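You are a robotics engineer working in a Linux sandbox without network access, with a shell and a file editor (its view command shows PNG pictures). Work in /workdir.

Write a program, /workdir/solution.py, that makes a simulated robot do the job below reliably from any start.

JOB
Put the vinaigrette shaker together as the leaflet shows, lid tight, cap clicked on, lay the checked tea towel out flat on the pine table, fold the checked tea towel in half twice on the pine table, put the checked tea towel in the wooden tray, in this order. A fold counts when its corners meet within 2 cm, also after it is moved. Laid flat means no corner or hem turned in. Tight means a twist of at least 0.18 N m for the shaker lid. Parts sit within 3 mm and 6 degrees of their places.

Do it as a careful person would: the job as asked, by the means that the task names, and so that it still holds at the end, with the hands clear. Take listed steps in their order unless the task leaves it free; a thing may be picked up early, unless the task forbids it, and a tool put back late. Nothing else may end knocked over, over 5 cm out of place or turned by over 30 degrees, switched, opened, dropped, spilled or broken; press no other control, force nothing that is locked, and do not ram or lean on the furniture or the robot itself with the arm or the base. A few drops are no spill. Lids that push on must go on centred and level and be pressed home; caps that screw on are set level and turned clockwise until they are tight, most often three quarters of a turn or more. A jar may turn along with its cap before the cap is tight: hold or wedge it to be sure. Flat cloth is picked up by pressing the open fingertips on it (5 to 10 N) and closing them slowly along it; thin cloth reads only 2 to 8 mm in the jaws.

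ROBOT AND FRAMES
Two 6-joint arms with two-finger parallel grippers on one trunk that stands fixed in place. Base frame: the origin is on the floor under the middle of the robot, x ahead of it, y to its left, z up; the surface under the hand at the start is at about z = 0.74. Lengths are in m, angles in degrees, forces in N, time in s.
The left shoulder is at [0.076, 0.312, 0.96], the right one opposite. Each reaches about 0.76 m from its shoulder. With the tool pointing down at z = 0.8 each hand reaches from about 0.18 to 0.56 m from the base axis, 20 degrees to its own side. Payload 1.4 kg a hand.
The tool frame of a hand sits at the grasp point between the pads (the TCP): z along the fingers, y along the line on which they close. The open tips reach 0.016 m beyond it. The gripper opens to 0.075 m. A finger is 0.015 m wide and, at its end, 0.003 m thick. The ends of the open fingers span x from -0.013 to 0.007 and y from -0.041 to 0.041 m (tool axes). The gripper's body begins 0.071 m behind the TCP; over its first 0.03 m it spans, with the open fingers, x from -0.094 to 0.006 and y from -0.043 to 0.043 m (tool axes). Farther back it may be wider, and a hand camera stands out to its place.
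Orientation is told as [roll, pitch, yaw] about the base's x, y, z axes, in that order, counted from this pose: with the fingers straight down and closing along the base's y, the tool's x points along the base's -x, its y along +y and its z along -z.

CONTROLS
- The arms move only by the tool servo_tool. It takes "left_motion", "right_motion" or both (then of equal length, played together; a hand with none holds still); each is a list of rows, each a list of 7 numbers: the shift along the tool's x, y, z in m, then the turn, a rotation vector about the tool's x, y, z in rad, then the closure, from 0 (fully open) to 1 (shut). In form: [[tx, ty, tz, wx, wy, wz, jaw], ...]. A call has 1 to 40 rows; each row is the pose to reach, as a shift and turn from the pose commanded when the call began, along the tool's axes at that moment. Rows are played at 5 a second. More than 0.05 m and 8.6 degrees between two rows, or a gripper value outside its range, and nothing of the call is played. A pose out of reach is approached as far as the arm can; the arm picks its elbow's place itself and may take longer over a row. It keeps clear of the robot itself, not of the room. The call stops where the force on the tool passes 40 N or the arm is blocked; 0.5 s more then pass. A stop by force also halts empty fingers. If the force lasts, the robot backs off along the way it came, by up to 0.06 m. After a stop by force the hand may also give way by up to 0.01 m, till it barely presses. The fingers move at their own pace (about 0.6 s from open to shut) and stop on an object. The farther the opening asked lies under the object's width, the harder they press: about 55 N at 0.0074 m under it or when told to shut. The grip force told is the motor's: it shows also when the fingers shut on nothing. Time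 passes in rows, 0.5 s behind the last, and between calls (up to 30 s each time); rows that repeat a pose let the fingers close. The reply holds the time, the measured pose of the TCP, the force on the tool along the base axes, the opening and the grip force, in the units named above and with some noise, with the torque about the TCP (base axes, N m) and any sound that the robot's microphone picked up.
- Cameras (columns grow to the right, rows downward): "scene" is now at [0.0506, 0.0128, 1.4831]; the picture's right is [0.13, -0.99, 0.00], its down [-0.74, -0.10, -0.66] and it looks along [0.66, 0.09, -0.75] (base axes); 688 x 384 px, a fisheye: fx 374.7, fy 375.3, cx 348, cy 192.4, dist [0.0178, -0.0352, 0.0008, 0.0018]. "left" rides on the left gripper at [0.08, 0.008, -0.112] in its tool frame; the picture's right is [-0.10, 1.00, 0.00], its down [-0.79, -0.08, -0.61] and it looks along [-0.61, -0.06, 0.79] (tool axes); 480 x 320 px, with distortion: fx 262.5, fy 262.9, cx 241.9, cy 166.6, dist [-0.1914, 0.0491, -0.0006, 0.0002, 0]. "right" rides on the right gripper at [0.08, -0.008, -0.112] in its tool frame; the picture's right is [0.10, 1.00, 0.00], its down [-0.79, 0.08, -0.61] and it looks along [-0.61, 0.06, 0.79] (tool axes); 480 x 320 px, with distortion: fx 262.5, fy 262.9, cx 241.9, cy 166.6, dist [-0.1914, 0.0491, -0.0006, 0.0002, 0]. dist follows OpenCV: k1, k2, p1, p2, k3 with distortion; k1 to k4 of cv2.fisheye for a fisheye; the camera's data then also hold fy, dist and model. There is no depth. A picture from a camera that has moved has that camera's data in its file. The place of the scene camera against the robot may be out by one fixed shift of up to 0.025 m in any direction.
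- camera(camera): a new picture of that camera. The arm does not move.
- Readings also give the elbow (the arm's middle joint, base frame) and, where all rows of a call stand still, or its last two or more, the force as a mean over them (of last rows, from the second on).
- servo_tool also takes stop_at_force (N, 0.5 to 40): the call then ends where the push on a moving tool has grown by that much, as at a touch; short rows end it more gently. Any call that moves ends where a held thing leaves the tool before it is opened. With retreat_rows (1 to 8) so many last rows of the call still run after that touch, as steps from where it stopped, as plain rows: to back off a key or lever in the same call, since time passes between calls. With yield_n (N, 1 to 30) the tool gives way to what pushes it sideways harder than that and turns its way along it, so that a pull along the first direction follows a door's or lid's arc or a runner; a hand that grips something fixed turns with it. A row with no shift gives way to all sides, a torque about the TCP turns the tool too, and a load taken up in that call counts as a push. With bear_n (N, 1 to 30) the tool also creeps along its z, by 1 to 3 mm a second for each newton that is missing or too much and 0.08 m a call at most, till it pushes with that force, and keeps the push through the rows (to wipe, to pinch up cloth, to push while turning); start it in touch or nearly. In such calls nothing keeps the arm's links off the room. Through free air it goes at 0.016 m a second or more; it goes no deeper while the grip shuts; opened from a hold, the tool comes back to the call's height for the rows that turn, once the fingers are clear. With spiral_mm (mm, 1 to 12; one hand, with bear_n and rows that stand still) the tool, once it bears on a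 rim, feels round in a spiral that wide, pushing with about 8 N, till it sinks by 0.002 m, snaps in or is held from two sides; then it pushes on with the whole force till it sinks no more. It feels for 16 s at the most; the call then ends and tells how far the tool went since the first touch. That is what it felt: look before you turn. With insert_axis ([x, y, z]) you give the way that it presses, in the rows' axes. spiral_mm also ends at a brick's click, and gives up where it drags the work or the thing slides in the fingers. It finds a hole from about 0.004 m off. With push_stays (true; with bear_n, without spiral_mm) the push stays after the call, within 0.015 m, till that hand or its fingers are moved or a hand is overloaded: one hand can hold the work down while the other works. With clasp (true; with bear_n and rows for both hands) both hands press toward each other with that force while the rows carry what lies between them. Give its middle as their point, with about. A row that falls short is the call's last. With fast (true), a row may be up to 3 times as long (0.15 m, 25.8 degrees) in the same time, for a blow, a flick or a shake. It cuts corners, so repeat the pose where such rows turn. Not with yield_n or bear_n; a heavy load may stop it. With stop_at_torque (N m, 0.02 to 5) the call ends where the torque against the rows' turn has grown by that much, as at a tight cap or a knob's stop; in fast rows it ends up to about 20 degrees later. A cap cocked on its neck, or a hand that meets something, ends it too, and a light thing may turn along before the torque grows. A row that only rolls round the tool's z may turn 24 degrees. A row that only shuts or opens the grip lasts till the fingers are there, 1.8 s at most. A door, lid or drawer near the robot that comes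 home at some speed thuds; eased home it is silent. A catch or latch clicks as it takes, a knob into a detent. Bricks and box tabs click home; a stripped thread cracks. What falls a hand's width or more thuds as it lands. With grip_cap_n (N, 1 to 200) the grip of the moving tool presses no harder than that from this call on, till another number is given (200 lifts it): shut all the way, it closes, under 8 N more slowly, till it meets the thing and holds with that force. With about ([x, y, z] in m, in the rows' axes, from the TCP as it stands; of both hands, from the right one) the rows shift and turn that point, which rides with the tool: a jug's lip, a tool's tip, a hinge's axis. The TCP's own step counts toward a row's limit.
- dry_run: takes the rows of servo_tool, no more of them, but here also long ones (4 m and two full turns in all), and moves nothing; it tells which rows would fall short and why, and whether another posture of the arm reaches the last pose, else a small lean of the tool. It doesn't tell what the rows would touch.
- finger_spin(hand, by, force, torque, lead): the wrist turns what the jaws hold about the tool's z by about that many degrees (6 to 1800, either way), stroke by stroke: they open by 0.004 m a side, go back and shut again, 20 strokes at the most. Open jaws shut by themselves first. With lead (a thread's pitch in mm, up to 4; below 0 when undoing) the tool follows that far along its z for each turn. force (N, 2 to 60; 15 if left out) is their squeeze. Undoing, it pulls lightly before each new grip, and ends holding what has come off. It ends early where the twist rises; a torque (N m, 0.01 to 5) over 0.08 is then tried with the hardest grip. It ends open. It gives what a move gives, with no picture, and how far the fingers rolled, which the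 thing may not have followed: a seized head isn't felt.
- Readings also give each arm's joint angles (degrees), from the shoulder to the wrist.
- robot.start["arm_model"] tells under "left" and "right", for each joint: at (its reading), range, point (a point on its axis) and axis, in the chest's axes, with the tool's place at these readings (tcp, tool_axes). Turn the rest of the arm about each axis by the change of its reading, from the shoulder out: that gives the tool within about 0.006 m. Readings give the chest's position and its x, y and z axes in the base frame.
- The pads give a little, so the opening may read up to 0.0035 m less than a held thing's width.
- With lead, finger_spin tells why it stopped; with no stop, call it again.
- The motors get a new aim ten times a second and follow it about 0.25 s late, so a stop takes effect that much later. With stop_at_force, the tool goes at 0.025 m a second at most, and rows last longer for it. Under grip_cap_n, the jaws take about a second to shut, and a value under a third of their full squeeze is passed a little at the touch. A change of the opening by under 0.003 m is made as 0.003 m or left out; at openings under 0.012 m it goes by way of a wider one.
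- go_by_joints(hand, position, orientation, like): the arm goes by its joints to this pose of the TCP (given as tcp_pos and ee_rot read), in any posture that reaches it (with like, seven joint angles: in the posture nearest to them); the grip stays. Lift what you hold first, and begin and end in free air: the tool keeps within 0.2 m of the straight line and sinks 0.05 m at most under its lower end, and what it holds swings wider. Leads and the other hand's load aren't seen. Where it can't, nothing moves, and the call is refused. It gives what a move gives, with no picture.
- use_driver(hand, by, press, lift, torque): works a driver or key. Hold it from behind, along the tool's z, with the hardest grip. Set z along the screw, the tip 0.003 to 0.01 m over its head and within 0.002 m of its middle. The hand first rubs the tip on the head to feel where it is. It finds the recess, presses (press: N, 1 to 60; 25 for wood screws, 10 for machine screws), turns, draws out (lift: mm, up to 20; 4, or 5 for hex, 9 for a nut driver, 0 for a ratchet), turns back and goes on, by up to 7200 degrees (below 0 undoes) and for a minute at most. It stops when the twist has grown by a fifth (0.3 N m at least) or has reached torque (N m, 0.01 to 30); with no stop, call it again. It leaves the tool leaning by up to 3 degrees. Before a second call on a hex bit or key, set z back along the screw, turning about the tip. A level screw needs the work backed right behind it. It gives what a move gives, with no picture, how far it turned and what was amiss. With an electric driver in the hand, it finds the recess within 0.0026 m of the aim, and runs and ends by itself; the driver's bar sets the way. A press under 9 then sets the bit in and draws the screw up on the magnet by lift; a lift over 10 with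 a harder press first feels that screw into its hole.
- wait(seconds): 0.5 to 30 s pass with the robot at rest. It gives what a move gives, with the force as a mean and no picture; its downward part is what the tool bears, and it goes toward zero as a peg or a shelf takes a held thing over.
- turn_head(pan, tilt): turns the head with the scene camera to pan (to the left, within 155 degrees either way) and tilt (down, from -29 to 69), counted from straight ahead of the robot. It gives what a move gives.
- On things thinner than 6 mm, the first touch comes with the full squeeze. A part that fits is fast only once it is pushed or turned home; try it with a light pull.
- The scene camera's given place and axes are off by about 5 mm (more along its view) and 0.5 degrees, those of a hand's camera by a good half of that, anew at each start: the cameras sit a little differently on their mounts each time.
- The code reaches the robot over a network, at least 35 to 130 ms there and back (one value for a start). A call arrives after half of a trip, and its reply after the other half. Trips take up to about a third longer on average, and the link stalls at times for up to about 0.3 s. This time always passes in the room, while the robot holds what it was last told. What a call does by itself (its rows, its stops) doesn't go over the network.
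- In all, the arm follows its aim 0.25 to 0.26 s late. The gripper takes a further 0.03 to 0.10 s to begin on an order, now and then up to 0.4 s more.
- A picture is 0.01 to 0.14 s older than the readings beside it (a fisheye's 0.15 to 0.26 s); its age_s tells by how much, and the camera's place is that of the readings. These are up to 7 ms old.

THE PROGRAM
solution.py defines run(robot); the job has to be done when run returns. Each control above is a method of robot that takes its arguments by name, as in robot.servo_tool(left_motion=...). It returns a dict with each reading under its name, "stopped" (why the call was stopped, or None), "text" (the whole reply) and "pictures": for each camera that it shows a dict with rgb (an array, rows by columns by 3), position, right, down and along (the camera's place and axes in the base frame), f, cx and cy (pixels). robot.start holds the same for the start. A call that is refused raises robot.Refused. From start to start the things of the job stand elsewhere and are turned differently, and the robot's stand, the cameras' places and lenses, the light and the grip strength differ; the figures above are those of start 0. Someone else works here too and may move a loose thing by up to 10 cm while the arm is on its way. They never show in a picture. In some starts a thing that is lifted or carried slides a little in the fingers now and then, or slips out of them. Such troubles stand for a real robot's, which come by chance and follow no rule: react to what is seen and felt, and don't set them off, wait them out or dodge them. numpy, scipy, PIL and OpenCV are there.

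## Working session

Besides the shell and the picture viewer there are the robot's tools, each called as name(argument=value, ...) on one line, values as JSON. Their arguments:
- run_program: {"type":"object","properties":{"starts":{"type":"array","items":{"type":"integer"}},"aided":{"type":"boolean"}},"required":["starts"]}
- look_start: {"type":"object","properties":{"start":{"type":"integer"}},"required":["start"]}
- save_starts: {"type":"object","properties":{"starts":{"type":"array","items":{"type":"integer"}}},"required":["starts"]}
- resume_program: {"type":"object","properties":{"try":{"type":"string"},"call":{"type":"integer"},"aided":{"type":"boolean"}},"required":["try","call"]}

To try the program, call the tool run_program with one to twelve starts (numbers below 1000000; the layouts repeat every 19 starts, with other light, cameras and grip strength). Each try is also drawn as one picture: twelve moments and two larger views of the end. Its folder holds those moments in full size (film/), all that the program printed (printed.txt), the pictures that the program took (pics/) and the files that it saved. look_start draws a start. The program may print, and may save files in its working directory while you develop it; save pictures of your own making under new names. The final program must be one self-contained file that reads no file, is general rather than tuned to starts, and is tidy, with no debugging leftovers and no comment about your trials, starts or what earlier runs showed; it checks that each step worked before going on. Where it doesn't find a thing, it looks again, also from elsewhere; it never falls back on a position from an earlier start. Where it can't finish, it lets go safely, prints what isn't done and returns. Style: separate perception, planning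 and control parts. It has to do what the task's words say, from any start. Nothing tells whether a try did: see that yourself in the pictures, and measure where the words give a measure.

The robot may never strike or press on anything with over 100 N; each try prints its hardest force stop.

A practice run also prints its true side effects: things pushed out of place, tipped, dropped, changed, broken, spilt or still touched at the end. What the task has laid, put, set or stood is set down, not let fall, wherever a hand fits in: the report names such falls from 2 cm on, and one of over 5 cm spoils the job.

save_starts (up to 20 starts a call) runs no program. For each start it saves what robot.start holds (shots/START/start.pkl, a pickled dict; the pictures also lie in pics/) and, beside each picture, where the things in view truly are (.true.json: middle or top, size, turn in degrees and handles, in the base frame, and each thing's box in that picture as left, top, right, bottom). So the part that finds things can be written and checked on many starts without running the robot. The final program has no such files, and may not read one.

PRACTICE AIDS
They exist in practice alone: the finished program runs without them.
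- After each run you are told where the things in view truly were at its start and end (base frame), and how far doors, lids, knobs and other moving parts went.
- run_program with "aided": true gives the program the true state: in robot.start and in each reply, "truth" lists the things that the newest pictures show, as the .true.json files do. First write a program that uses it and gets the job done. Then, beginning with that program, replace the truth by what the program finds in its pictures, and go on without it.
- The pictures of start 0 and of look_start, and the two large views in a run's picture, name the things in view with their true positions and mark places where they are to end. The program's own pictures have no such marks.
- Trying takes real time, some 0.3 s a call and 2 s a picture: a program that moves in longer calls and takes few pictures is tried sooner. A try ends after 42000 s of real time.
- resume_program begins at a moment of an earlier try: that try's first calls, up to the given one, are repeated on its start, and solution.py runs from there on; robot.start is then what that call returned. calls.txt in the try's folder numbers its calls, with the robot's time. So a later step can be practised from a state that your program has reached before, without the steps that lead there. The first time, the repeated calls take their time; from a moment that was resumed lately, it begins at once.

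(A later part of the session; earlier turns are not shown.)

View /workdir/view/a.png

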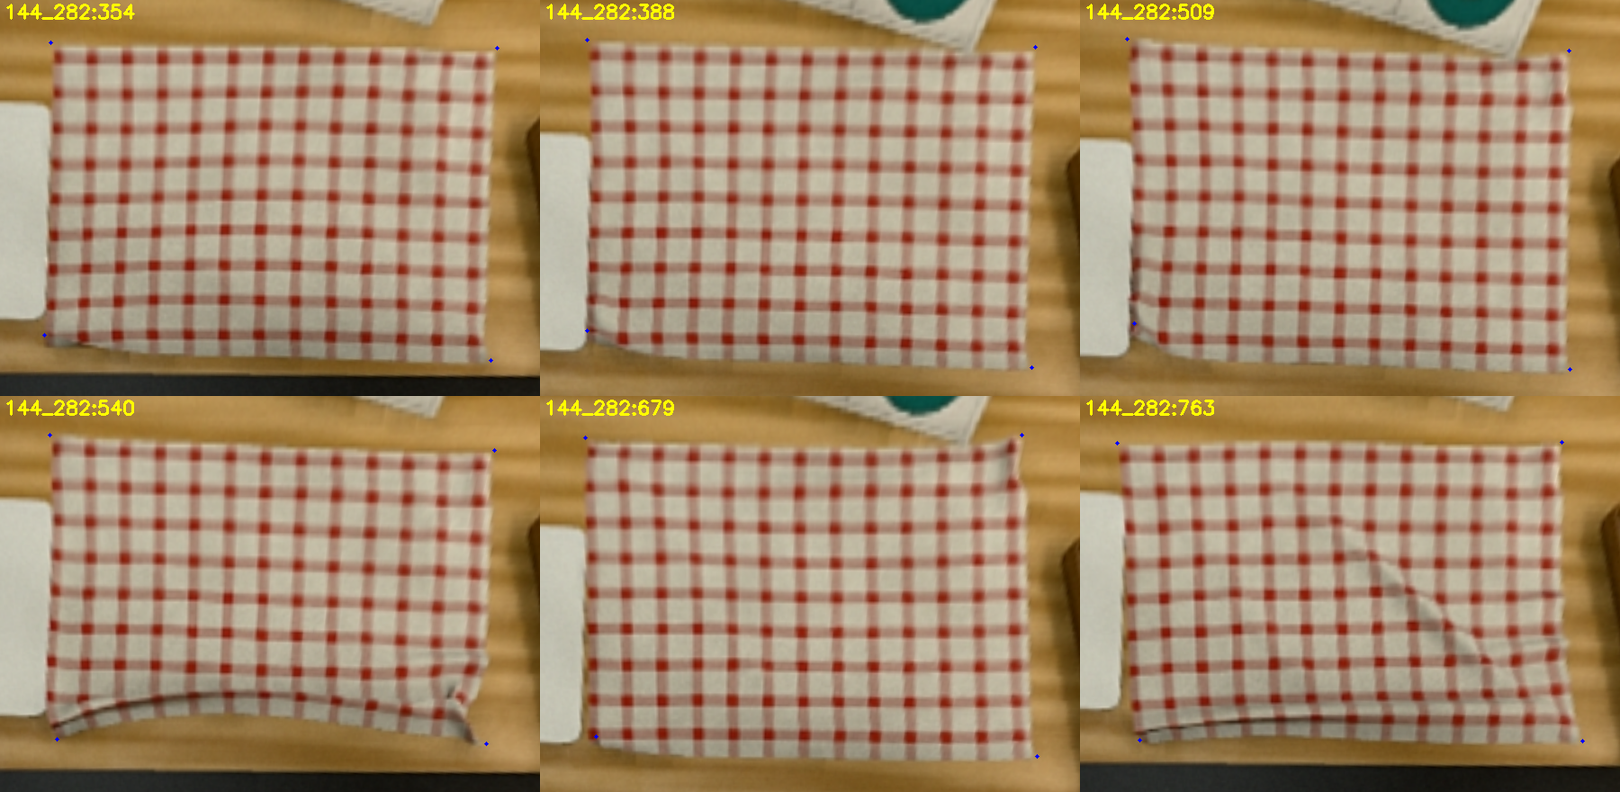

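```bash
cd /workdir/dev; cat src/23_layout.py; grep -n "def find_tray" -B2 -A40 src/2*.py | head -90; cat > w6.py <<'E'
from env import *
ims=[]
for a in sys.argv[1:]:
    r,n=a.split(':'); n=int(n); L=load_log(r.replace('_','_start'))
    v=[v for v in L['views'] if v.fisheye and v.call<=n][-1]
    t=v.truth.get('wooden tray'); m=np.array(t['centre']); w=v.truth['checked tea towel']
    k=[k for k in L['states'] if k.startswith('turned') and L['states'][k][0]<n][-1]; lay=unplain(pickle.loads(L['states'][k][1]))[2][0]
    T=Slab(m[:2],t['yaw']+90,TRAY_SIZE)
    print(r,'tray err',mm(lay.tray.centre-m[:2]),round(lay.tray.yaw-T.yaw,1),'towel',mm((np.array(w['centre'])-m)[:2]@T.axes.T),'top',w['top_z'],mm((np.array(w['corners'])-m)[:,:2]@T.axes.T))
    g=Grid((m[0]-0.2,m[0]+0.2),(m[1]-0.2,m[1]+0.2),0.001)
    im=np.dstack([v.from_above(v.rgb[...,k].astype(np.float32),g,TABLE+0.03) for k in range(3)]); im=np.ascontiguousarray(np.clip(im*220/np.percentile(im,99),0,255).astype(np.uint8))
    P=np.array([lay.tray.at(a*TRAY_SIZE[0]/2,b*TRAY_SIZE[1]/2) for a,b in ((1,1),(1,-1),(-1,-1),(-1,1))]); cv2.polylines(im,[g.cells(P)[:,::-1].astype(np.int32)],True,(0,0,255),1)
    im=np.ascontiguousarray(im[::-1,::-1]); cv2.putText(im,r,(4,20),0,0.7,(255,255,0),2); ims.append(im)
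show(ims,4,0.9)
E
timeout 200 python3 w6.py 144_286:562 144_276:571 144_277:593 144_284:558 144_272:570 144_269:559 144_275:590 144_280:642
```

```text
def largest_piece(mask, weight=None):
    labels, count = ndimage.label(mask)
    if not count:
        return mask
    return labels == 1 + np.argmax(ndimage.sum(mask if weight is None else weight, labels, range(1, count + 1)))


def convex_hull(mask):
    hull = np.zeros(mask.shape, np.uint8)
    if mask.any():
        cv2.fillConvexPoly(hull, cv2.convexHull(cv2.findNonZero(mask.astype(np.uint8))), 1)
    return hull > 0


def towel_mask(view, grid, white_ground, board=None, z=TABLE + 0.002):
    """The cells that the towel covers.

    Over `white_ground` only its red tells it from the rest; over the cells of the `board`, its warmer white too.
    """
    colours, reach = Colours(view), round(0.016 / grid.cell)
    lit = view.from_above((colours.brightness > 0.2).astype(np.float32), grid, z) > 0.9
    cloth, red, blue, light = (view.from_above(cue, grid, z) for cue in (colours.cloth, colours.red, colours.blue, colours.brightness))
    checks = lit & (cloth > 0.55) & (red > 0.075)
    if checks.any():
        checks &= (cloth > 0.55 * np.median(cloth[checks])) & (light > 0.4 * np.median(light[checks]))
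    body = grown(grown(checks, reach), -reach)
    body = largest_piece(grown(grown(body, -1), 1))
    if board is not None and (board & lit & ~grown(body, reach)).sum() > 50 and body.any():
        levels = np.median(blue[board & lit & ~grown(body, reach)]), np.percentile(blue[body], 90)
        white_ground = white_ground & ~(board & (blue < np.mean(levels)) & (levels[0] > levels[1] + 0.07))
    least = max(0.55, 0.6 * np.median(cloth[body])) if body.any() else 0.55
    mask = body | lit & (cloth > least) & (red > -0.06) & grown(body, 2 * reach) & ~white_ground
    return ndimage.binary_fill_holes(largest_piece(grown(grown(mask, -2), 2) | body, body))


class Layout:
    """What stays put on the table, as maps on the WORKTOP grid."""

    def __init__(self, view, board, tray):
        colours, points = Colours(view), WORKTOP.points(TABLE)
        cloth = view.from_above(colours.cloth, WORKTOP)
        lit = view.from_above(colours.brightness, WORKTOP) > 0.35
        pine = grown(grown(lit & (cloth < 0.45), -3), 3)
        rows = pine[(points[:, 0, 0] > 0.2) & (points[:, 0, 0] < 0.6)].mean(0) > 0.15
        self.table = convex_hull(np.tile(rows, (len(points), 1)))
        on_board = board.distance(points) < 0.008
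        towel = towel_mask(view, WORKTOP, on_board | (points[..., 0] > 0.6))
        paper = grown(grown(lit & (cloth > 0.7) & self.table & (points[..., 0] > 0.56) & ~grown(towel, 1), -9), 9)
        self.leaflet = convex_hull(largest_piece(paper)) if paper.sum() > 300 else points[..., 0] > 0.62
        self.leaflet = convex_hull(self.leaflet | np.roll(self.leaflet, 2, 0) & (points[..., 0] > 0.6))
        self.heap = towel_mask(view, WORKTOP, np.ones(WORKTOP.shape, bool))
        self.bare = self.table & ~self.leaflet & (tray.distance(points) > 0)
        self.bare[[0, -1]] = self.bare[:, [0, -1]] = False
        self.arrange(board, tray)

    def arrange(self, board, tray):
        self.board, self.tray, points = board, tray, WORKTOP.points(TABLE)
        self.heights = np.maximum.reduce([
            BOARD_HEIGHT * (board.distance(points) < 0),
            TRAY_HEIGHT * (abs(tray.distance(points) + 0.003) < 0.008),
            np.minimum(3.2 * WORKTOP.cell * ndimage.distance_transform_edt(self.leaflet) + 0.03, 0.27) * self.leaflet])

    def follow_tray(self, view):
        """Takes note of the tray's new place if it has been moved."""
        tray = find_tray(view)
        trace("tray?", tray and (mm(tray.centre - self.tray.centre), round(tray.yaw - self.tray.yaw)))  #DBG
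        if tray and (norm(tray.centre - self.tray.centre) > 0.03 or abs(tray.yaw - self.tray.yaw) > 8):
            self.arrange(self.board, tray)

    @staticmethod
    def at(points, image):
        """The values of a WORKTOP map under these points."""
        cells = np.moveaxis(WORKTOP.cells(points), -1, 0)
        return ndimage.map_coordinates(image.astype(np.float32), cells, order=0, mode="nearest")

    def towel(self, view, grid):
        points = grid.points(0)
        edge = self.board.distance(points)
        white = (edge < 0.005) | (self.at(points, grown(self.leaflet, 1) | ~self.table) > 0)
        return towel_mask(view, grid, white, edge < -0.004)
src/20_view.py-225-
src/20_view.py-226-
src/20_view.py:227:def find_tray(view):
src/20_view.py-228-    """The tray, which is darker and redder than the pine, roughly, or None."""
src/20_view.py-229-    colours = Colours(view)
src/20_view.py-230-    wood, redder, dark, dim = (view.from_above(image.astype(np.float32), WORKTOP, TABLE + TRAY_HEIGHT / 2) for image in (
src/20_view.py-231-        colours.cloth < 0.55, colours.red - 0.13 * np.minimum(colours.blue, 0) > 0.032, colours.dark, colours.dim))
src/20_view.py-232-    floor = grown(grown(wood * redder > 0.5, -2), 3)
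src/20_view.py-233-    tray = wood * np.maximum(np.clip(dim - 0.4, 0, 1) * (0.5 + 0.5 * grown(floor, 4)), floor)
src/20_view.py-234-    hidden = grown(grown(dark > 0.5, -3), 4)
src/20_view.py-235-    inside, outside = np.where(hidden, 0.8, tray), np.where(hidden, 0.6, 1 - tray)
src/20_view.py-236-    lengthwise, crosswise = (best_rectangle(inside, outside, WORKTOP, TRAY_SIZE, range(first, first + 90, 2)) for first in (-45, 45))
src/20_view.py-237-    score, tray = crosswise if crosswise[0] > lengthwise[0] + 0.12 else lengthwise
src/20_view.py-238-    trace("tray", score)  #DBG
src/20_view.py-239-    return tray if score > 0.62 else None
src/20_view.py-240-
src/20_view.py-241-
src/20_view.py-242-def fingertip_pixels(view, mount):
src/20_view.py-243-    """The pixels of the two open fingers' ends, seen dark against whatever lies behind them."""
src/20_view.py-244-    brightness, found = view.smooth().max(2), []
src/20_view.py-245-    for u, v in view.project(FINGER_ENDS, mount).astype(int):
src/20_view.py-246-        window = cv2.resize(brightness[v - 28:v + 28, u - 28:u + 28], None, fx=4, fy=4)
src/20_view.py-247-        finger = window < (np.percentile(window, 3) + np.percentile(window[:56], 30)) / 2
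src/20_view.py-248-        labels, count = ndimage.label(finger)
src/20_view.py-249-        if not count:
src/20_view.py-250-            return np.full((2, 2), np.nan)
src/20_view.py-251-        rows, columns = np.nonzero(labels == 1 + np.argmax(np.bincount(labels.ravel())[1:]))
src/20_view.py-252-        end = rows < rows.min() + 8
src/20_view.py-253-        found.append(vec(u - 28.5 + (columns[end].mean() + 0.5) / 4, v - 28.5 + rows.min() / 4))
src/20_view.py-254-    return np.array(found)
src/20_view.py-255-
src/20_view.py-256-
src/20_view.py-257-FINGER_ENDS = np.array([[0.007, -0.039, 0.016], [0.007, 0.039, 0.016]])
144_286 tray err [-7, 1] 0.7 towel [-15, -1] top 0.764 [[-144, -70], [95, -100], [129, 59], [-126, 102]]
144_276 tray err [0, -1] 0.6 towel [-5, 14] top 0.773 [[-134, -58], [106, -90], [133, 76], [-113, 107]]
144_277 tray err [-6, 1] 0.6 towel [0, 13] top 0.76 [[-128, -71], [117, -81], [121, 96], [-123, 104]]
144_284 tray err [-7, 3] -0.1 towel [2, 3] top 0.766 [[-110, 103], [-122, -73], [115, -95], [142, 69]]
144_272 tray err [-1, -4] 0.3 towel [3, -3] top 0.771 [[-128, -75], [111, -111], [143, 59], [-92, 110]]
144_269 tray err [-2, 3] 0.5 towel [7, -2] top 0.761 [[-126, -80], [117, -100], [130, 76], [-111, 95]]
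144_275 tray err [-5, 1] 0.8 towel [-3, 2] top 0.761 [[-127, -80], [113, -97], [129, 79], [-116, 97]]
144_280 tray err [0, -2] 0.5 towel [12, 2] top 0.76 [[-112, -78], [128, -98], [146, 75], [-99, 97]]
```

View /workdir/view/a.png

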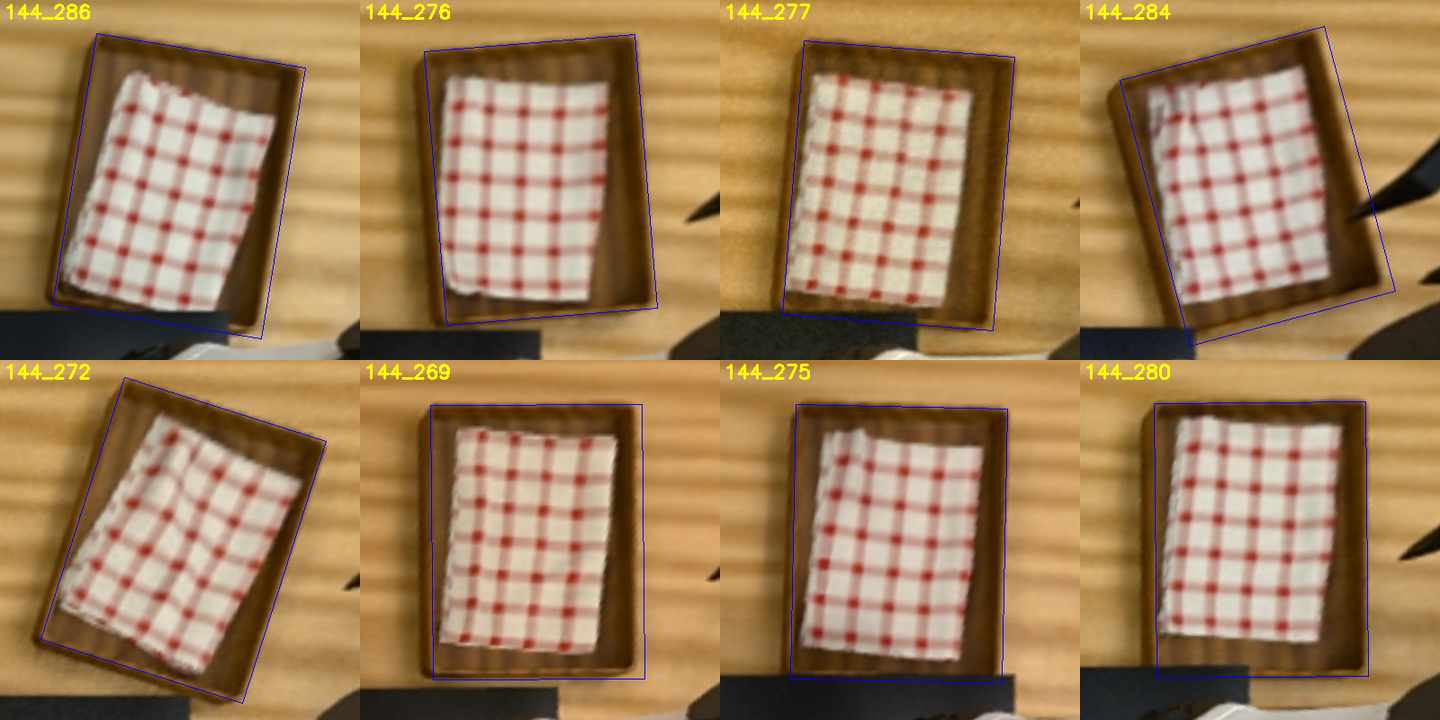

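```bash
cd /workdir/dev; cat src/26_cloth.py | sed -n 60,310p
```

```text
    peaks = peaks[((peaks > 0) & (peaks < np.array(red.shape) - 1)).all(1)]
    if not len(peaks):
        return np.zeros((0, 2))
    peaks = peaks[red[tuple(peaks.T)] > 0.62 * np.percentile(red[tuple(peaks.T)], 80)]
    middle = red[tuple(peaks.T)]
    sides = np.array([[red[tuple((peaks + way * step).T)] for step in np.eye(2, dtype=int)] for way in (-1, 1)])
    return grid.place(peaks + ((sides[1] - sides[0]) / np.maximum(4 * middle - 2 * sides.sum(0), 1e-6)).T)


class Weave:
    """A run of checks that belong to one unbroken piece of the cloth, grown from one of them.

    `weft` holds their places on the cloth itself and `points` those on the table.
    """

    def __init__(self, checks, seed, yaw, slack=0.007):
        self.weft, self.points = np.zeros((0, 2)), np.zeros((0, 2))
        if not len(checks):
            return
        tree, self.axes = cKDTree(checks), np.array([heading(yaw)[:2], heading(yaw + 90)[:2]])
        taken = {(0, 0): tree.query(seed[:2])[1]}
        while len(taken) > len(self.points):
            self.weft, self.points = CHECK * np.array(list(taken)), checks[list(taken.values())]
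            for cell in sorted({(i + a, j + b) for i, j in taken for a, b in ((1, 0), (-1, 0), (0, 1), (0, -1))} - set(taken)):
                miss, index = tree.query(self.place(CHECK * vec(cell)))
                if miss < slack and index not in taken.values():
                    taken[cell] = index

    def _near(self, spot):
        """The affine map from the cloth to the table that holds about a spot on the cloth."""
        offsets = self.weft - spot
        weights = 1 / (1 + (norm(offsets) / 0.05) ** 4)
        design = np.c_[offsets, np.ones(len(offsets))]
        stiff = np.diag([1, 1, 0]) * 2e-4 * weights.max()
        return np.linalg.solve(design.T * weights @ design + stiff,
                               design.T * weights @ self.points + stiff[:, :2] @ self.axes)

    def place(self, spot):
        """Where a spot of the cloth lies on the table."""
        return self._near(spot)[2]

    def spot(self, place):
        """Which spot of the cloth lies at a place on the table."""
        spot = self.weft[np.argmin(norm(self.points - place[:2]))]
        for _ in range(2):
            local = self._near(spot)
            spot = spot + np.linalg.solve(local[:2].T, place[:2] - local[2])
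        return spot


class Cloth:
    """The towel as one view shows it, taken to lie on the table."""

    def __init__(self, view, layout, grid=CLOTH):
        colours = Colours(view)
        self.grid, self.eye, self.mask = grid, view.pose.p, layout.towel(view, grid)
        self.contour = contour_of(self.mask, grid)
        self.checks = checks_in(view.from_above(colours.red, grid, CLOTH_LEVEL), self.mask, grid)
        shown = view.from_above((~colours.dark).astype(np.float32), grid) > 0.9
        shown[[0, -1]] = shown[:, [0, -1]] = False
        self.shown = grown(shown, -round(0.006 / grid.cell))
        self.corners = [replace(corner, sound=self._sound(corner)) for corner in corners_of(self.contour) if self.shows(corner.tip[None])[0]]

    def _sound(self, corner):
        near, yaw = self.checks[norm(self.checks - (corner.tip + corner.inward * 0.045)[:2]) < 0.065], bearing(corner.inward) + 45
        return (abs(corner.angle - 92) < 25 and len(Weave(near, corner.tip + corner.inward * 0.035, yaw).points) > 3
                and abs(weave_yaw(near, yaw) - yaw) < 14)

    def run_to(self, corner):
        """The unbroken run of checks that ends at a corner."""
        return Weave(self.checks, corner.tip + corner.inward * 0.035, bearing(corner.inward) + 45)

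    def shows(self, points):
        """Which of the points are in the picture and not behind a gripper."""
        return ndimage.map_coordinates(self.shown, self.grid.cells(points).T, order=0)

    def raised(self, point, z):
        """Where that which shows at a point of the table is if it has this height."""
        return point + (self.eye - point) * (z - point[2]) / (self.eye[2] - point[2])

    def corner_near(self, guess, within):
        """The corner that is most like an expected one, or None."""
        return best((norm(corner.tip - guess.tip) + angle_between(corner.inward, guess.inward) / 3000, corner)
                    for corner in self.corners
                    if norm(corner.tip - guess.tip) < within and angle_between(corner.inward, guess.inward) < 60)

    def edge_offset(self, start, along, outward, span, within=0.02):
        """How far the outline lies outward of an expected edge, over a span of its length; or None."""
        offsets = self.contour - start[:2]
        course = unit(np.roll(self.contour, -5, 0) - np.roll(self.contour, 5, 0))
        on_edge = (abs(offsets @ along[:2] - np.mean(span)) < np.ptp(span) / 2) & (abs(offsets @ outward[:2]) < within)
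        on_edge &= (cross2(outward, course) > 0.85) & self.shows(self.contour)
        return np.median(offsets[on_edge] @ outward[:2]) if on_edge.sum() > 8 else None

    def tip_toward(self, way, near=None, within=1.0):
        """The part of the outline that juts out farthest this way, or None."""
        points = self.contour if near is None else self.contour[norm(self.contour - near[:2]) < within]
        if not len(points):
            return None
        tip = vec(points[np.argmax(points @ way[:2])], TABLE)
        cells = self.grid.points(TABLE)[self.mask]
        return Corner(tip, unit(cells[norm(cells - tip) < 0.035].mean(0) - tip))

    def corner_toward(self, way, near=None, within=1.0):
        """The corner that points this way; failing that the outline's blunt tip; or None."""
        tip = self.tip_toward(way, near, within)
        return tip and (self.corner_near(Corner(tip.tip, -way), 0.03) or tip)

    def step(self, near, yaw, sense, within=0.06):
        """The outermost corners of layers whose hems run from about a point at the bearing `yaw` and a quarter turn on in this sense."""
        tips = [self.tip_toward(heading(yaw - sense * way), near, within) for way in (114, 156)]
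        if None in tips:
            raise Trouble("the towel is not where it was")
        return np.array([tip.tip for tip in tips])

    def own_corner(self, outermost, yaw, folding):
        """The corner of the top one of such layers, from its checks."""
        weaves = [Weave(self.checks, seed, weave_yaw(self.checks, yaw), 0.009) for seed in self.checks]
        weave, flip = best((-len(weave.points), weave) for weave in weaves if len(weave.points) > 1), vec(1, folding.sense)
        if weave is None:
            raise Trouble("the towel's checks do not show")
        spot = np.min([flip * weave.spot(tip) for tip in outermost], axis=0) + 0.012
        return vec(weave.place(flip * (spot + wrap(folding.phase - spot, CHECK))), TABLE)

    def tuck(self, held, balls):
        """How far the free end of the towel, laid down by two `held` corners, is turned in, as far as the arms' `balls` let it show."""
        middle, hull = self.checks.mean(0), ConvexHull(self.contour).equations
        weave = Weave(self.checks, middle, weave_yaw(self.checks, bearing(middle - np.mean(held, 0)[:2])))
        rays = unit(np.insert(self.contour, 2, TABLE, axis=1) - self.eye)
        usable = (norm(np.cross(np.array(balls) - self.eye, rays[:, None, None])) > Chain.RADII + 0.008).all((1, 2))
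        usable &= (self.contour @ hull[:, :2].T + hull[:, 2]).max(1) > -0.005
        start = np.mean([weave.spot(point) for point in held], 0)
        along, aside = np.array([weave.spot(point) for point in self.contour[usable][::3]]).reshape(-1, 2).T
        end = along > max(along.max(initial=0) - 0.1, start[0] + 0.2)
        if not end.any():
            return math.inf
        hem = max(np.percentile(along[end], 85) - 0.0045, start[0] + 0.29)
        hem += ((MARGINS - hem) % CHECK).min()
        return np.minimum(hem - along, 0.241 - abs(aside - CHECK * round(start[1] / CHECK)))[end].max()

    def top(self):
        """The largest run of checks, which is that of the layer on top."""
        weaves, seeds = [Weave(self.checks[:0], None, 0)], self.checks
        while len(seeds) > 3 and len(weaves) < 9:
            seed = seeds[np.argmin(norm(seeds - seeds.mean(0)))]
            weaves.append(Weave(self.checks, seed, weave_yaw(self.checks[norm(self.checks - seed) < 0.065], 0), 0.005))
            seeds = seeds[cKDTree(weaves[-1].points).query(seeds)[0] > 0]
        return max(weaves, key=lambda weave: len(weave.points))


def weave_yaw(checks, about):
    """The bearing of the stripes that run nearest to the bearing `about`."""
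    pairs = cKDTree(checks).query_pairs(1.15 * CHECK, output_type="ndarray")
    steps = (checks[pairs[:, 1]] - checks[pairs[:, 0]]) @ (1, 1j)
    return about + wrap(np.angle((steps ** 4).sum(), deg=True) / 4 - about, 90)


@dataclass
class Folding:
    """Which way the towel is folded. With the `sense` 1 its near right corner ends on top, with -1 the near left one.

    `phase` tells where that corner lies among the checks.
    """
    sense: int
    phase: np.ndarray

    def way(self, yaw, turn):
        """The direction at a turn from a bearing, counted in this sense."""
        return heading(yaw + self.sense * turn)

    def axes(self, yaw):
        """The directions, as columns, from that corner along its short hem, along its long one, and up."""
        return rotation(UP * yaw) * (1, self.sense, 1)


class Sheet:
    """Cloth that lies as a rectangle, open or folded, measured on the weave of its top layer."""

    def __init__(self, cloth, yaw):
        if len(cloth.checks) < 9:
            raise Trouble("the towel's checks do not show")
        self.cloth, self.yaw = cloth, weave_yaw(cloth.checks, yaw)
        self.weave = Weave(cloth.checks, cloth.checks.mean(0), self.yaw)
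        rim = np.array([self.weave.spot(point) for point in cloth.contour[::3]])
        low, high = np.percentile(rim, (4, 96), axis=0)
        shares = (2 * rim - low - high) / (high - low)
        low, high = np.array([[np.median(rim[side * shares[:, axis] >= abs(shares).max(1), axis]) for axis in (0, 1)]
                              for side in (-1, 1)])
        self.middle, self.size = (low + high) / 2, high - low
        self.rim = rim - self.middle

    def folding(self):
        """The Folding for the open towel. The corners of one diagonal curl easily, and are not to end underneath.

        The stripes' margins tell which diagonal that is.
        """
        sense = 1 if wrap(self.middle[0] - self.size[0] / 2, CHECK) * wrap(self.middle[1], CHECK) > 0 else -1
        return Folding(sense, (self.middle * (1, sense) - self.size / 2) % CHECK)

    def at(self, along, across):
        """Where the spot lies that is so far from the middle, along the stripes of `yaw` and to their left."""
        return vec(self.weave.place(self.middle + (along, across)), TABLE)

    def half(self, axis):
        """Half of the sheet's true length along one of its axes."""
        end = np.eye(2)[axis] * self.size / 2
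        return norm(self.at(*end) - self.at(*-end)) / 2

    def corner(self, along, across):
        """The corner that lies to these sides, 1 or -1, of the middle."""
        return Corner(self.at(*self.size / 2 * (along, across)), -heading(self.yaw + bearing((along, across))), 90, True)

    def sides(self):
        """How long the shorter of the two sides along each axis is."""
        tips = np.array([[self.corner(along, across).tip for across in (-1, 1)] for along in (-1, 1)])
        return vec(*(norm(np.diff(tips, axis=axis)).min() for axis in (0, 1)))

    def extents(self):
        """The outline's size along both axes, once at each end. Layers that are shifted or askew change it."""
        extents = np.zeros((2, 2))
        for end, axis in np.ndindex(2, 2):
            inside = self.size[1 - axis] / 2 + (2 * end - 1) * self.rim[:, 1 - axis]
            edges = self.rim[(inside > 0.015) & (inside < 0.06), axis]
            extents[end, axis] = np.median(edges[edges >= edges.mean()]) - np.median(edges[edges <= edges.mean()])
        return extents

    def imbalance(self, cloth, ridge):
        """How much more of a hem lies to the left of a ridge than to its right, by the checks beside it in a close view."""
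        inside, aside = rotation(-UP * self.yaw)[:2, :2] @ (cloth.checks - ridge[:2]).T
        phases = np.exp(2j * np.pi * (aside + self.middle[1]) / CHECK)
        left, right = (phases[(abs(side * aside - 0.057) < 0.023) & (abs(inside) < 0.03)].sum() for side in (1, -1))
        return np.angle(left * right) / (2 * np.pi) * CHECK if left and right else 0.0

    def raggedness(self):
        """How far the outline falls short of the rectangle at most, at a side or at a corner."""
        corners = np.array(list(itertools.product((-0.5, 0.5), repeat=2))) * self.size
        return max(-(abs(self.rim) - self.size / 2).max(1).min(), cKDTree(self.rim).query(corners)[0].max())

    def seen_again(self, spot, cloth):
        """Where a spot, counted from the middle, lies in a closer view of the cloth; None if that view differs."""
        if len(cloth.checks) < 4:
            return None
        misses, matches = cKDTree(cloth.checks).query(self.weave.points)
        anchor = np.argmin(norm(self.weave.points - self.at(*spot)[:2]) + 2 * misses)
        weave = Weave(cloth.checks, cloth.checks[matches[anchor]], self.yaw)
        if len(weave.points) < 4 or misses[anchor] > 0.024:
            return None
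        return vec(weave.place(self.middle + spot - self.weave.weft[anchor]), TABLE)
```

```bash
cd /workdir/dev; timeout 100 python3 - <<'E'
from env import *
L=load_log('144_start286'); n=562
v=[v for v in L['views'] if v.fisheye and v.call<=n][-1]
k=[k for k in L['states'] if k.startswith('turned') and L['states'][k][0]<n][-1]; lay=unplain(pickle.loads(L['states'][k][1]))[2][0]
c=Cloth(v,lay); o=np.array([c.raised(vec(p,TABLE),TABLE+TRAY_HEIGHT) for p in c.contour]); d=lay.tray.distance(o); print(len(d),mm(o[d>0][::3,:2]),mm(d[d>0][::3]))
E
```

```text
980 [[148, -441], [149, -444], [149, -447], [149, -450], [150, -453], [151, -455], [152, -458], [152, -461], [151, -464], [151, -466], [151, -469], [150, -472], [150, -475], [150, -478], [151, -481], [152, -483], [153, -486], [155, -487], [162, -441], [160, -438], [159, -436], [157, -433], [155, -432], [152, -432], [150, -434], [148, -436], [148, -439]] [15, 14, 13, 12, 11, 10, 8, 8, 8, 8, 8, 8, 8, 7, 6, 4, 3, 0, 1, 3, 5, 7, 10, 12, 14, 15, 16]
```

```bash
cd /workdir/dev; cat > a15.py <<'E'
from env import *
import glob,re
for d in sorted(glob.glob('/workdir/runs/144_*')+glob.glob('/workdir/runs/141_*')):
    T=open(d+'/trace.txt').read(); m=re.findall(r'\[(\d+)\] in tray (\S+)',T)
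    if not m: continue
    n=int(m[-1][0]); r=d.split('/')[-1]; L=load_log(r)
    v=[v for v in L['views'] if v.fisheye and v.call<=n][-1]
    k=[k for k in L['states'] if k.startswith('turned') and L['states'][k][0]<n][-1]; lay=unplain(pickle.loads(L['states'][k][1]))[2][0]
    t=v.truth.get('wooden tray'); c0=np.array(t['centre']); w=v.truth['checked tea towel']; S=Slab(c0[:2],t['yaw']+90,TRAY_SIZE)
    c=Cloth(v,lay); s=Sheet(c,lay.tray.yaw-90)
    o=np.array([c.raised(vec(p,TABLE),TABLE+TRAY_HEIGHT) for p in c.contour]); dd=lay.tray.distance(o)
    o2=np.array([c.raised(s.corner(*e).tip,TABLE+TRAY_HEIGHT) for e in itertools.product((1,-1),repeat=2)])
    print(r,'under',re.findall(r'under (-?\d+) ',T),'shut',re.findall(r'shut (0\S+) ',T),'off',mm((np.array(w['centre'])-c0)[:2]@S.axes.T),'top',w['top_z'],'all',mm(dd.max()),'shown',mm(dd[c.shows(c.contour)].max()),'corners',mm(lay.tray.distance(o2).max()))
E
timeout 300 python3 a15.py
```

```text
141_start231 under ['12'] shut ['0.0032'] off [4, -5] top 0.76 all -7 shown -7 corners -5
141_start234 under ['18'] shut ['0.0036'] off [6, -12] top 0.768 all -13 shown -13 corners -11
141_start239 under ['8'] shut ['0.0037'] off [-3, 1] top 0.765 all -7 shown -8 corners -9
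141_start243 under ['11'] shut ['0.0036'] off [4, 0] top 0.763 all -6 shown -6 corners 5
141_start247 under ['13'] shut ['0.0036'] off [2, -8] top 0.763 all -8 shown -8 corners -10
141_start256 under ['14'] shut ['0.0035'] off [10, -8] top 0.77 all -17 shown -17 corners -17
141_start265 under ['9'] shut ['0.0038'] off [11, -10] top 0.763 all -13 shown -13 corners -14
144_start269 under ['13'] shut ['0.0039'] off [7, -2] top 0.761 all -8 shown -8 corners -5
144_start272 under ['11'] shut ['0.0046'] off [3, -3] top 0.771 all -4 shown -4 corners 2
144_start275 under ['12'] shut ['0.0035'] off [-3, 2] top 0.761 all -10 shown -10 corners -9
144_start276 under ['-8'] shut ['0.0024'] off [-5, 14] top 0.773 all 0 shown 0 corners 10
144_start277 under ['5'] shut ['0.0043'] off [0, 13] top 0.76 all -1 shown -1 corners 1
144_start280 under ['8'] shut ['0.0036'] off [12, 2] top 0.76 all -3 shown -3 corners -2
144_start284 under ['-13', '11'] shut ['0.002', '0.0034'] off [2, 3] top 0.766 all 0 shown 0 corners 2
144_start286 under ['14'] shut ['0.0035'] off [-15, -1] top 0.764 all 16 shown -5 corners -6
```

```bash
cd /workdir/dev; cat > e9.py <<'E'
from ed import *
sub('64_stow.py','''        outline = np.array([sheet.cloth.raised(vec(point, TABLE), TABLE + TRAY_HEIGHT) for point in sheet.cloth.contour])
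''','''        contour = sheet.cloth.contour[sheet.cloth.shows(sheet.cloth.contour)]
        outline = np.array([sheet.cloth.raised(vec(point, TABLE), TABLE + TRAY_HEIGHT) for point in contour])
''')
sub('64_stow.py','ROOM, NEAREST, BITE, LIFT = 0.12, 0.295, 0.02, 0.05','ROOM, NEAREST, LIFT = 0.12, 0.295, 0.05')
sub('64_stow.py','''shuts the hand. Tells whether it holds all four layers."""''','''shuts the hand. Returns how deep, or 0 unless it holds all layers."""''')
sub('64_stow.py','''        self.rig.straight({right: right.pose.raised(0.003)}, least=2, free=False)
''','''        bite = np.clip((start.p - right.pose.p) @ heading(sheet.yaw) - 0.004, 0.008, 0.025)
        self.rig.straight({right: right.pose.raised(0.003)}, least=2, free=False)
''')
sub('64_stow.py','return right.opening > 0.002','return bite if right.opening > 0.002 else 0')
sub('64_stow.py','def draw_in(self):','def draw_in(self, bite):')
sub('64_stow.py','(self.BITE + 0.026 - wall, 0.03)','(bite + 0.026 - wall, 0.03)')
sub('64_stow.py','if self.take_crease(sheet):','if bite := self.take_crease(sheet):')
sub('64_stow.py','self.draw_in()','self.draw_in(bite)')
E
python3 e9.py; for s in 273; do grep -E "\] (laid|pinched|risks|stretched|shown|trailed|landed|TROUBLE|corner |third|upper)" ../runs/144_start$s/trace.txt | cut -c1-220; done
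```

```text
[157] TROUBLE 339 stopped in row 1 (left hand): the held thing left  ['travel', 'follow', 'play']
[284] laid 0 open 0.16 top 0.831 [ 0.363 -0.171  0.741] [ 0.219 -0.064  0.741] [ 0.258 -0.162  0.745] [ 0.501 -0.062  0.741]
[286] corner right 180 False (107, [1, 4, 0], {})
[293] pinched [('right', 0.0032, -18, 8, 'holds c3 at [-3. 51. -4.]')]
[297] trailed 1 (array([ 0.334, -0.118,  0.74 ]), 88, {1: [-3, -15, 1]}, 427)
[299] corner left 88 False (102, [-25, -13, 0], {1: [21, -2, 1]})
[305] pinched [('left', 0.0, -83, 15, 'holds c1 at [ 21.  23. -10.]')]
[310] corner left 102 False (98, [-13, 13, 0], {1: [17, -5, 1]})
[322] pinched [('left', 0.003, -91, 6, 'holds c1 at [ 0. 24.  8.]')]
[331] stretched 0.3968 0.5168 0.5088 3.387 open 0.17 top 1.11 [ 0.292 -0.102  0.824] [0.3   0.264 1.098] [0.27  0.027 0.869] [ 0.289 -0.265  1.098]
[331] risks 2.3 3.1
[334] shown 1 [(95, np.True_, 327, {2: [1, 3, 3]}), (85, np.True_, 264, {0: [3, 0, 1]})]
[334] upper -3.467
[334] third left 95 True 19 15 {2: [1, 3, 3]}
[334] third right 85 True 14 15 {0: [3, 0, 1]}
[340] corner left 95 True (93, [-3, -8, 0], {2: [2, 5, 3]})
[350] pinched [('left', 0.0022, -10, 1, 'holds c2 at [-17.   4.   4.]')]
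[357] stretched 0.3035 0.3835 0.3618 3.238 open 0.1 top 1.134 [ 0.563 -0.141  0.817] [0.591 0.169 0.824] [0.553 0.153 1.1  ] [ 0.556 -0.222  1.125]
[361] landed [[517, -156, 3], [578, 153, 1], [258, 189, 21], [260, -194, 5]] tuck 36 -1 0.02 0.05 0 -25 5 0.045
[365] landed [[500, -132, 3], [561, 161, 1], [261, 191, 18], [270, -191, 20]] tuck 40 -1 0 0.05 0 25 3 0.045
[369] landed [[506, -162, 3], [594, 128, 1], [255, 191, 21], [264, -194, 16]] tuck 39 -1 0.025 0 30 -25 5 0.045
[374] landed [[493, -134, 2], [555, 152, 1], [260, 192, 21], [266, -195, 18]] tuck 50 -1 0 0.05 -35 -25 3 0.012
[382] laid 0 open 0.64 top 0.774 [ 0.495 -0.126  0.743] [0.556 0.16  0.741] [0.35  0.193 0.749] [ 0.275 -0.184  0.766]
[384] corner right 89 True (86, [-1, 1, 0], {1: [5, 2, 1]})
[396] pinched [('right', 0.0, 38, 42, 'holds c1 at [26. 26. -7.]')]
[401] corner right 86 True (91, [1, 7, 0], {1: [7, 3, 1]})
[410] pinched [('right', 0.0017, 39, 42, 'holds c1 at [34. 34. -9.]')]
[414] trailed 1 (array([ 0.336, -0.144,  0.74 ]), 125, {3: [-15, -27, 2]}, 406)
[417] trailed 0.8645 (array([ 0.337, -0.035,  0.74 ]), 119, {3: [11, -27, 1]}, 416)
[420] trailed 0.8859 (array([ 0.426, -0.044,  0.74 ]), 180, {0: [-12, -46, 4]}, 417)
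[422] corner left 180 False (180, [-14, -5, 0], {0: [2, -41, 4], 3: [-43, -27, 2]})
[430] pinched [('left', 0.0032, -93, 16, 'holds c3 at [-19.  -4. -10.]')]
[441] stretched 0.3729 0.5329 0.5242 3.181 open 0.2 top 1.113 [0.269 0.137 0.945] [ 0.258 -0.271  1.035] [ 0.212 -0.147  0.906] [0.333 0.247 1.068]
[441] risks 4 0
[444] shown 1 [(93, np.True_, 222, {2: [0, -3, 6]})]
[444] upper 36.18
[444] third right 93 True 8 24 {2: [0, -3, 6]}
[447] shown -1 []
[450] shown 1 [(86, False, 207, {2: [2, -3, 7]})]
[450] upper 38.26
[450] third right 86 False 4 24 {2: [2, -3, 7]}
[453] shown -1 []
[459] laid 0 open 0.25 top 0.791 [0.303 0.135 0.743] [ 0.25  -0.247  0.741] [ 0.282 -0.148  0.741] [0.315 0.274 0.749]
[461] corner right 51 False (180, [-24, 57, 0], {})
[471] pinched [('right', 0.0, 74, 41, 'holds c3 at [ 36. -29. -10.]')]
[476] corner right 180 False (76, [30, -24, 0], {3: [-2, -32, 10]})
[487] pinched [('right', 0.0014, 64, 40, 'holds c3 at [-7. -8. -7.]')]
[491] trailed 1 (array([ 0.304, -0.007,  0.74 ]), 63, {1: [-3, 3, 13]}, 522)
[493] corner left 63 False (52, [-13, 0, 0], {1: [9, 4, 13]})
[500] pinched [('left', 0.0022, -71, 1, 'holds c1 at [ 2.  8. 28.]')]
[512] TROUBLE 1178 the towel does not come taut between the hands ['stretch']
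[522] laid 0 open 0.27 top 0.823 [0.274 0.164 0.741] [0.515 0.179 0.741] [0.433 0.154 0.741] [ 0.213 -0.004  0.756]
[524] corner right 180 False (103, [25, 13, 0], {})
[531] pinched [('right', 0.0017, 31, 41, 'holds c1 at [19. 22. -4.]')]
[535] trailed 1 (array([ 0.292, -0.15 ,  0.74 ]), 180, {3: [12, -29, 1]}, 411)
[538] trailed 0.8751 (array([ 0.332, -0.056,  0.74 ]), 180, {3: [-1, -31, 1]}, 406)
[539] TROUBLE 1262 the right hand has no hold on the towel ['trail', 'carry', 'check_grips']
[544] laid 0 open 0.26 top 0.796 [ 0.365 -0.108  0.742] [0.404 0.069 0.742] [ 0.39  -0.057  0.741] [ 0.331 -0.087  0.741]
[546] corner right 79 False (96, [3, 5, 0], {1: [5, -34, 2]})
[553] pinched [('right', 0.0031, 39, 16, 'holds c1 at [ 1. -3. -7.]')]
[557] trailed 1 (array([ 0.334, -0.152,  0.74 ]), 180, {3: [-2, -29, 1]}, 401)
[560] trailed 0.8529 (array([ 0.38 , -0.004,  0.74 ]), 180, {3: [4, -31, 1]}, 431)
[563] trailed 0.9175 (array([ 0.356, -0.068,  0.74 ]), 180, {3: [1, -30, 1]}, 417)
[565] corner left 180 False (180, [-9, -4, 0], {3: [10, -26, 1]})
[575] pinched [('left', 0.0017, -89, 8, 'holds c3 at [ 4. -1. -8.]')]
[587] stretched 0.3767 0.5567 0.5474 3.316 open 0.19 top 1.105 [0.299 0.065 0.833] [ 0.256 -0.275  1.07 ] [0.303 0.019 0.974] [0.308 0.284 1.048]
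[587] risks 1 2.7
[590] shown 1 [(94, np.True_, 413, {0: [1, -1, 3]})]
[590] upper -17.67
[590] third left 94 True 23 24 {0: [1, -1, 3]}
[593] shown -1 [(97, np.True_, 405, {0: [5, -1, 1]})]
[593] third left 97 True 16 4 {0: [5, -1, 1]}
[596] shown 1 [(90, np.True_, 411, {0: [2, -1, 2]})]
[596] upper -17.95
[596] third left 90 True 23 24 {0: [2, -1, 2]}
[599] shown -1 [(96, np.True_, 405, {0: [4, -1, 1]})]
[599] third left 96 True 16 0 {0: [4, -1, 1]}
[605] corner left 96 True (93, [-3, -10, 0], {0: [6, 4, 1]})
[614] pinched [('left', 0.0023, 5, 1, 'holds c0 at [29.  4.  8.]')]
[620] stretched 0.3715 0.4315 0.4216 3.68 open 0.12 top 1.122 [0.295 0.214 1.116] [ 0.24  -0.213  1.087] [ 0.24  -0.028  0.866] [0.282 0.189 0.798]
[624] landed [[589, 178, 29], [521, -247, 1], [292, -41, 4], [261, 197, 1]] tuck 80 1 0 0 30 0 3 0.045
[628] landed [[589, 178, 28], [522, -248, 1], [306, -42, 3], [260, 187, 1]] tuck 79 1 0.025 0.05 0 0 3 0.045
[632] landed [[587, 179, 26], [521, -248, 1], [310, -25, 2], [255, 194, 1]] tuck 85 1 0 0 30 25 3 0.028
[641] laid 0 open 0.75 top 0.768 [0.611 0.181 0.747] [ 0.515 -0.268  0.741] [ 0.32  -0.02   0.747] [0.269 0.196 0.741]
[644] corner right 91 True (98, [-5, 0, 0], {3: [14, -14, 1]})
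[653] pinched [('right', 0.0, -50, 10, 'holds c3 at [  6.   7. -11.]')]
[658] corner right 98 True (97, [16, 24, 0], {3: [5, -17, 1]})
[669] pinched [('right', 0.0028, -50, 27, 'holds c3 at [ 5. 16.  6.]')]
[673] trailed 1 (array([ 0.323, -0.122,  0.74 ]), 121, {}, 426)
[676] trailed 0.9056 (array([ 0.311, -0.045,  0.74 ]), 79, {}, 436)
[678] corner left 79 False (74, [-9, -6, 0], {})
[684] pinched [('left', 0.0028, -48, 1, 'holds c1 at [ 69. -53.  -0.]')]
[693] stretched 0.4006 0.5206 0.5103 3.371 open 0.2 top 1.112 [ 0.319 -0.042  0.931] [0.323 0.233 1.046] [0.382 0.129 0.944] [ 0.261 -0.278  1.087]
[693] risks 1.7 1.7
[696] shown 1 []
[696] upper -23.93
[696] third right 115 False 3 4 {}
[699] shown -1 [(71, False, 270, {0: [5, 6, 24]}), (107, False, 422, {2: [4, 8, 2]})]
[699] third right 71 False 1 24 {0: [5, 6, 24]}
[702] shown 1 []
[702] upper -13.1
[702] third right 113 True 5 0 {}
[708] corner right 113 True (117, [8, 2, 0], {})
[717] pinched [('right', 0.0032, 36, 1, 'holds c0 at [39. 37. -3.]')]
```

```bash
cd /workdir/dev; timeout 100 python3 q.py 5 0.62 144_start273:283-730:s; grep -n "def first_corners" -A75 src/32_cloth_planning.py
```

```text
51
194:def first_corners(cloth):
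195-    """Where to take a heap, in the order of how likely each place is one of the towel's own corners."""
196-    if not len(cloth.contour):
197-        return []
198-    corners = sorted(cloth.corners, key=lambda corner: (not corner.sound, corner.angle > 105, abs(corner.angle - 90) if corner.sound else -corner.tip[0]))
199-    tips = [replace(tip, inward=heading(way + 180)) for way in (0, -90, 90, 180) if (tip := cloth.tip_toward(heading(way)))]
200-    lies_ahead = np.ptp(cloth.contour[:, 0]) > np.ptp(cloth.contour[:, 1])
201-    return [corner for corner in corners if corner.sound] + tips[:int(lies_ahead)] + corners + tips
202-
203-
204-def upper_half(cloth, left, right):
205-    """Which half lies on top when the towel trails toward the robot, doubled between corners at these two points.
206-
207-    It is the one whose stripes show in the middle: 1 if its corner lies to the left, -1 to the right, 0 if unsure.
208-    """
209-    way = bearing(left - right)
210-    checks = (cloth.checks - (left + right)[:2] / 2) @ np.array([heading(way)[:2], heading(way + 90)[:2]]).T
211-    checks = checks[(abs(checks[:, 0]) < 0.13) & (checks[:, 1] < 0.08)]
212-    pairs = cKDTree(checks).query_pairs(1.3 * CHECK, output_type="ndarray")
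213-    slants = np.angle((checks[pairs[:, 1]] - checks[pairs[:, 0]]) @ (1, 1j), deg=True) % 180
214-    families = [slants[abs(slants - middle) < 30] for middle in (45, 135)]
215-    if min(map(len, families)) < 4:
216-        return 0
217-    skew = 180 - sum(map(np.median, families))
218-    trace("upper", skew)  #DBG
219-    return int(np.sign(skew)) if abs(skew) > 4 else 0
220-
221-
222-def third_corner(cloth, held, upper, fussy):
223-    """The corner of the upper half when the towel is doubled between two hands at {arm: point}.
224-
225-    Returns the arm that a short hem joins to it, and the corner; None if it does not show. The less the stripes
226-    speak for a corner, the longer the run of checks has to be that leads to it.
227-    """
228-    options, span = [], norm(np.subtract(*held.values()))
229-    for corner, (arm, other) in itertools.product(cloth.corners, itertools.permutations(held)):
230-        if min(span - 0.18, 0.38) < norm(corner.tip - held[other]) < 0.49 and 0.18 < norm(corner.tip - held[arm]) < 0.36:
231-            run, least = len(cloth.run_to(corner).points), {1: 4 * fussy, 0: 15, -1: 24}[arm.side * upper]
232-            trace("third", arm.name, round(corner.angle), corner.sound, run, least, near_truth(corner.tip, 0.03))  #DBG
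233-            options.append((least - run if run >= least else math.inf, (arm, corner)))
234-    return best(options)
235-
236-
237-def fold_risk(corner, opening):
238-    """How likely a grip on a corner is to hold a fold, by the corner's angle and the fingers' opening. From 1 on, it mostly does."""
239-    return max(opening - 0.0023, 0) / 0.0003 + np.clip((abs(corner.angle - 90) - 15) / 20, 0, 1)
240-
241-
242-def plan_landing(arms, arm, station, onward, room):
243-    """The station, leant so that both fingertips stand level on the table and can go on by a shift."""
244-    pose = plan_pinch(arms, arm, station.point + onward, [(abs(turn) / 8, station.yaw + turn) for turn in (0, 15, -15, 30, -30)], room, 0.05)
245-    if pose is None:
246-        return station
247-    return Station(station.point, station.yaw + wrap(yaw_of(pose) - station.yaw), lean_of(pose))
248-
249-
250-def plan_setting_down(layout, stations):
251-    """The ways on which hands at {arm: Station} draw a towel to the middle of the bare pine."""
252-    middle, points = np.mean(lane(layout)), [station.point for station in stations.values()]
253-    half = min(norm(points[0] - points[-1]) / 2, 0.2)
254-    asides = (half, half) if len(points) > 1 else (-0.08, 0.1)
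255-    return {arm: [replace(station, point=at_height(station.point, max(station.point[2], TABLE + 0.12)))]
256-            + [Station(vec(x, middle + arm.side * aside, TABLE + height), np.clip(station.yaw, -70, 70), UPRIGHT)
257-               for x, aside, height in zip((0.34, 0.46), asides, (0.3, 0.08))] for arm, station in stations.items()}
258-
259-
260-@dataclass
261-class Ridge:
262-    """Where a hand gathers a sheet along its edge: at a spot counted from the middle, and `inset` in from there at the
263-    bearing `inward` from the sheet's axis. The fingers point `pitch` degrees, give or take `leeway`, into the cloth."""
264-    spot: np.ndarray
265-    inward: float
266-    inset: float = 0.012
267-    pitch: float = 0
268-    leeway: float = 22
269-
```

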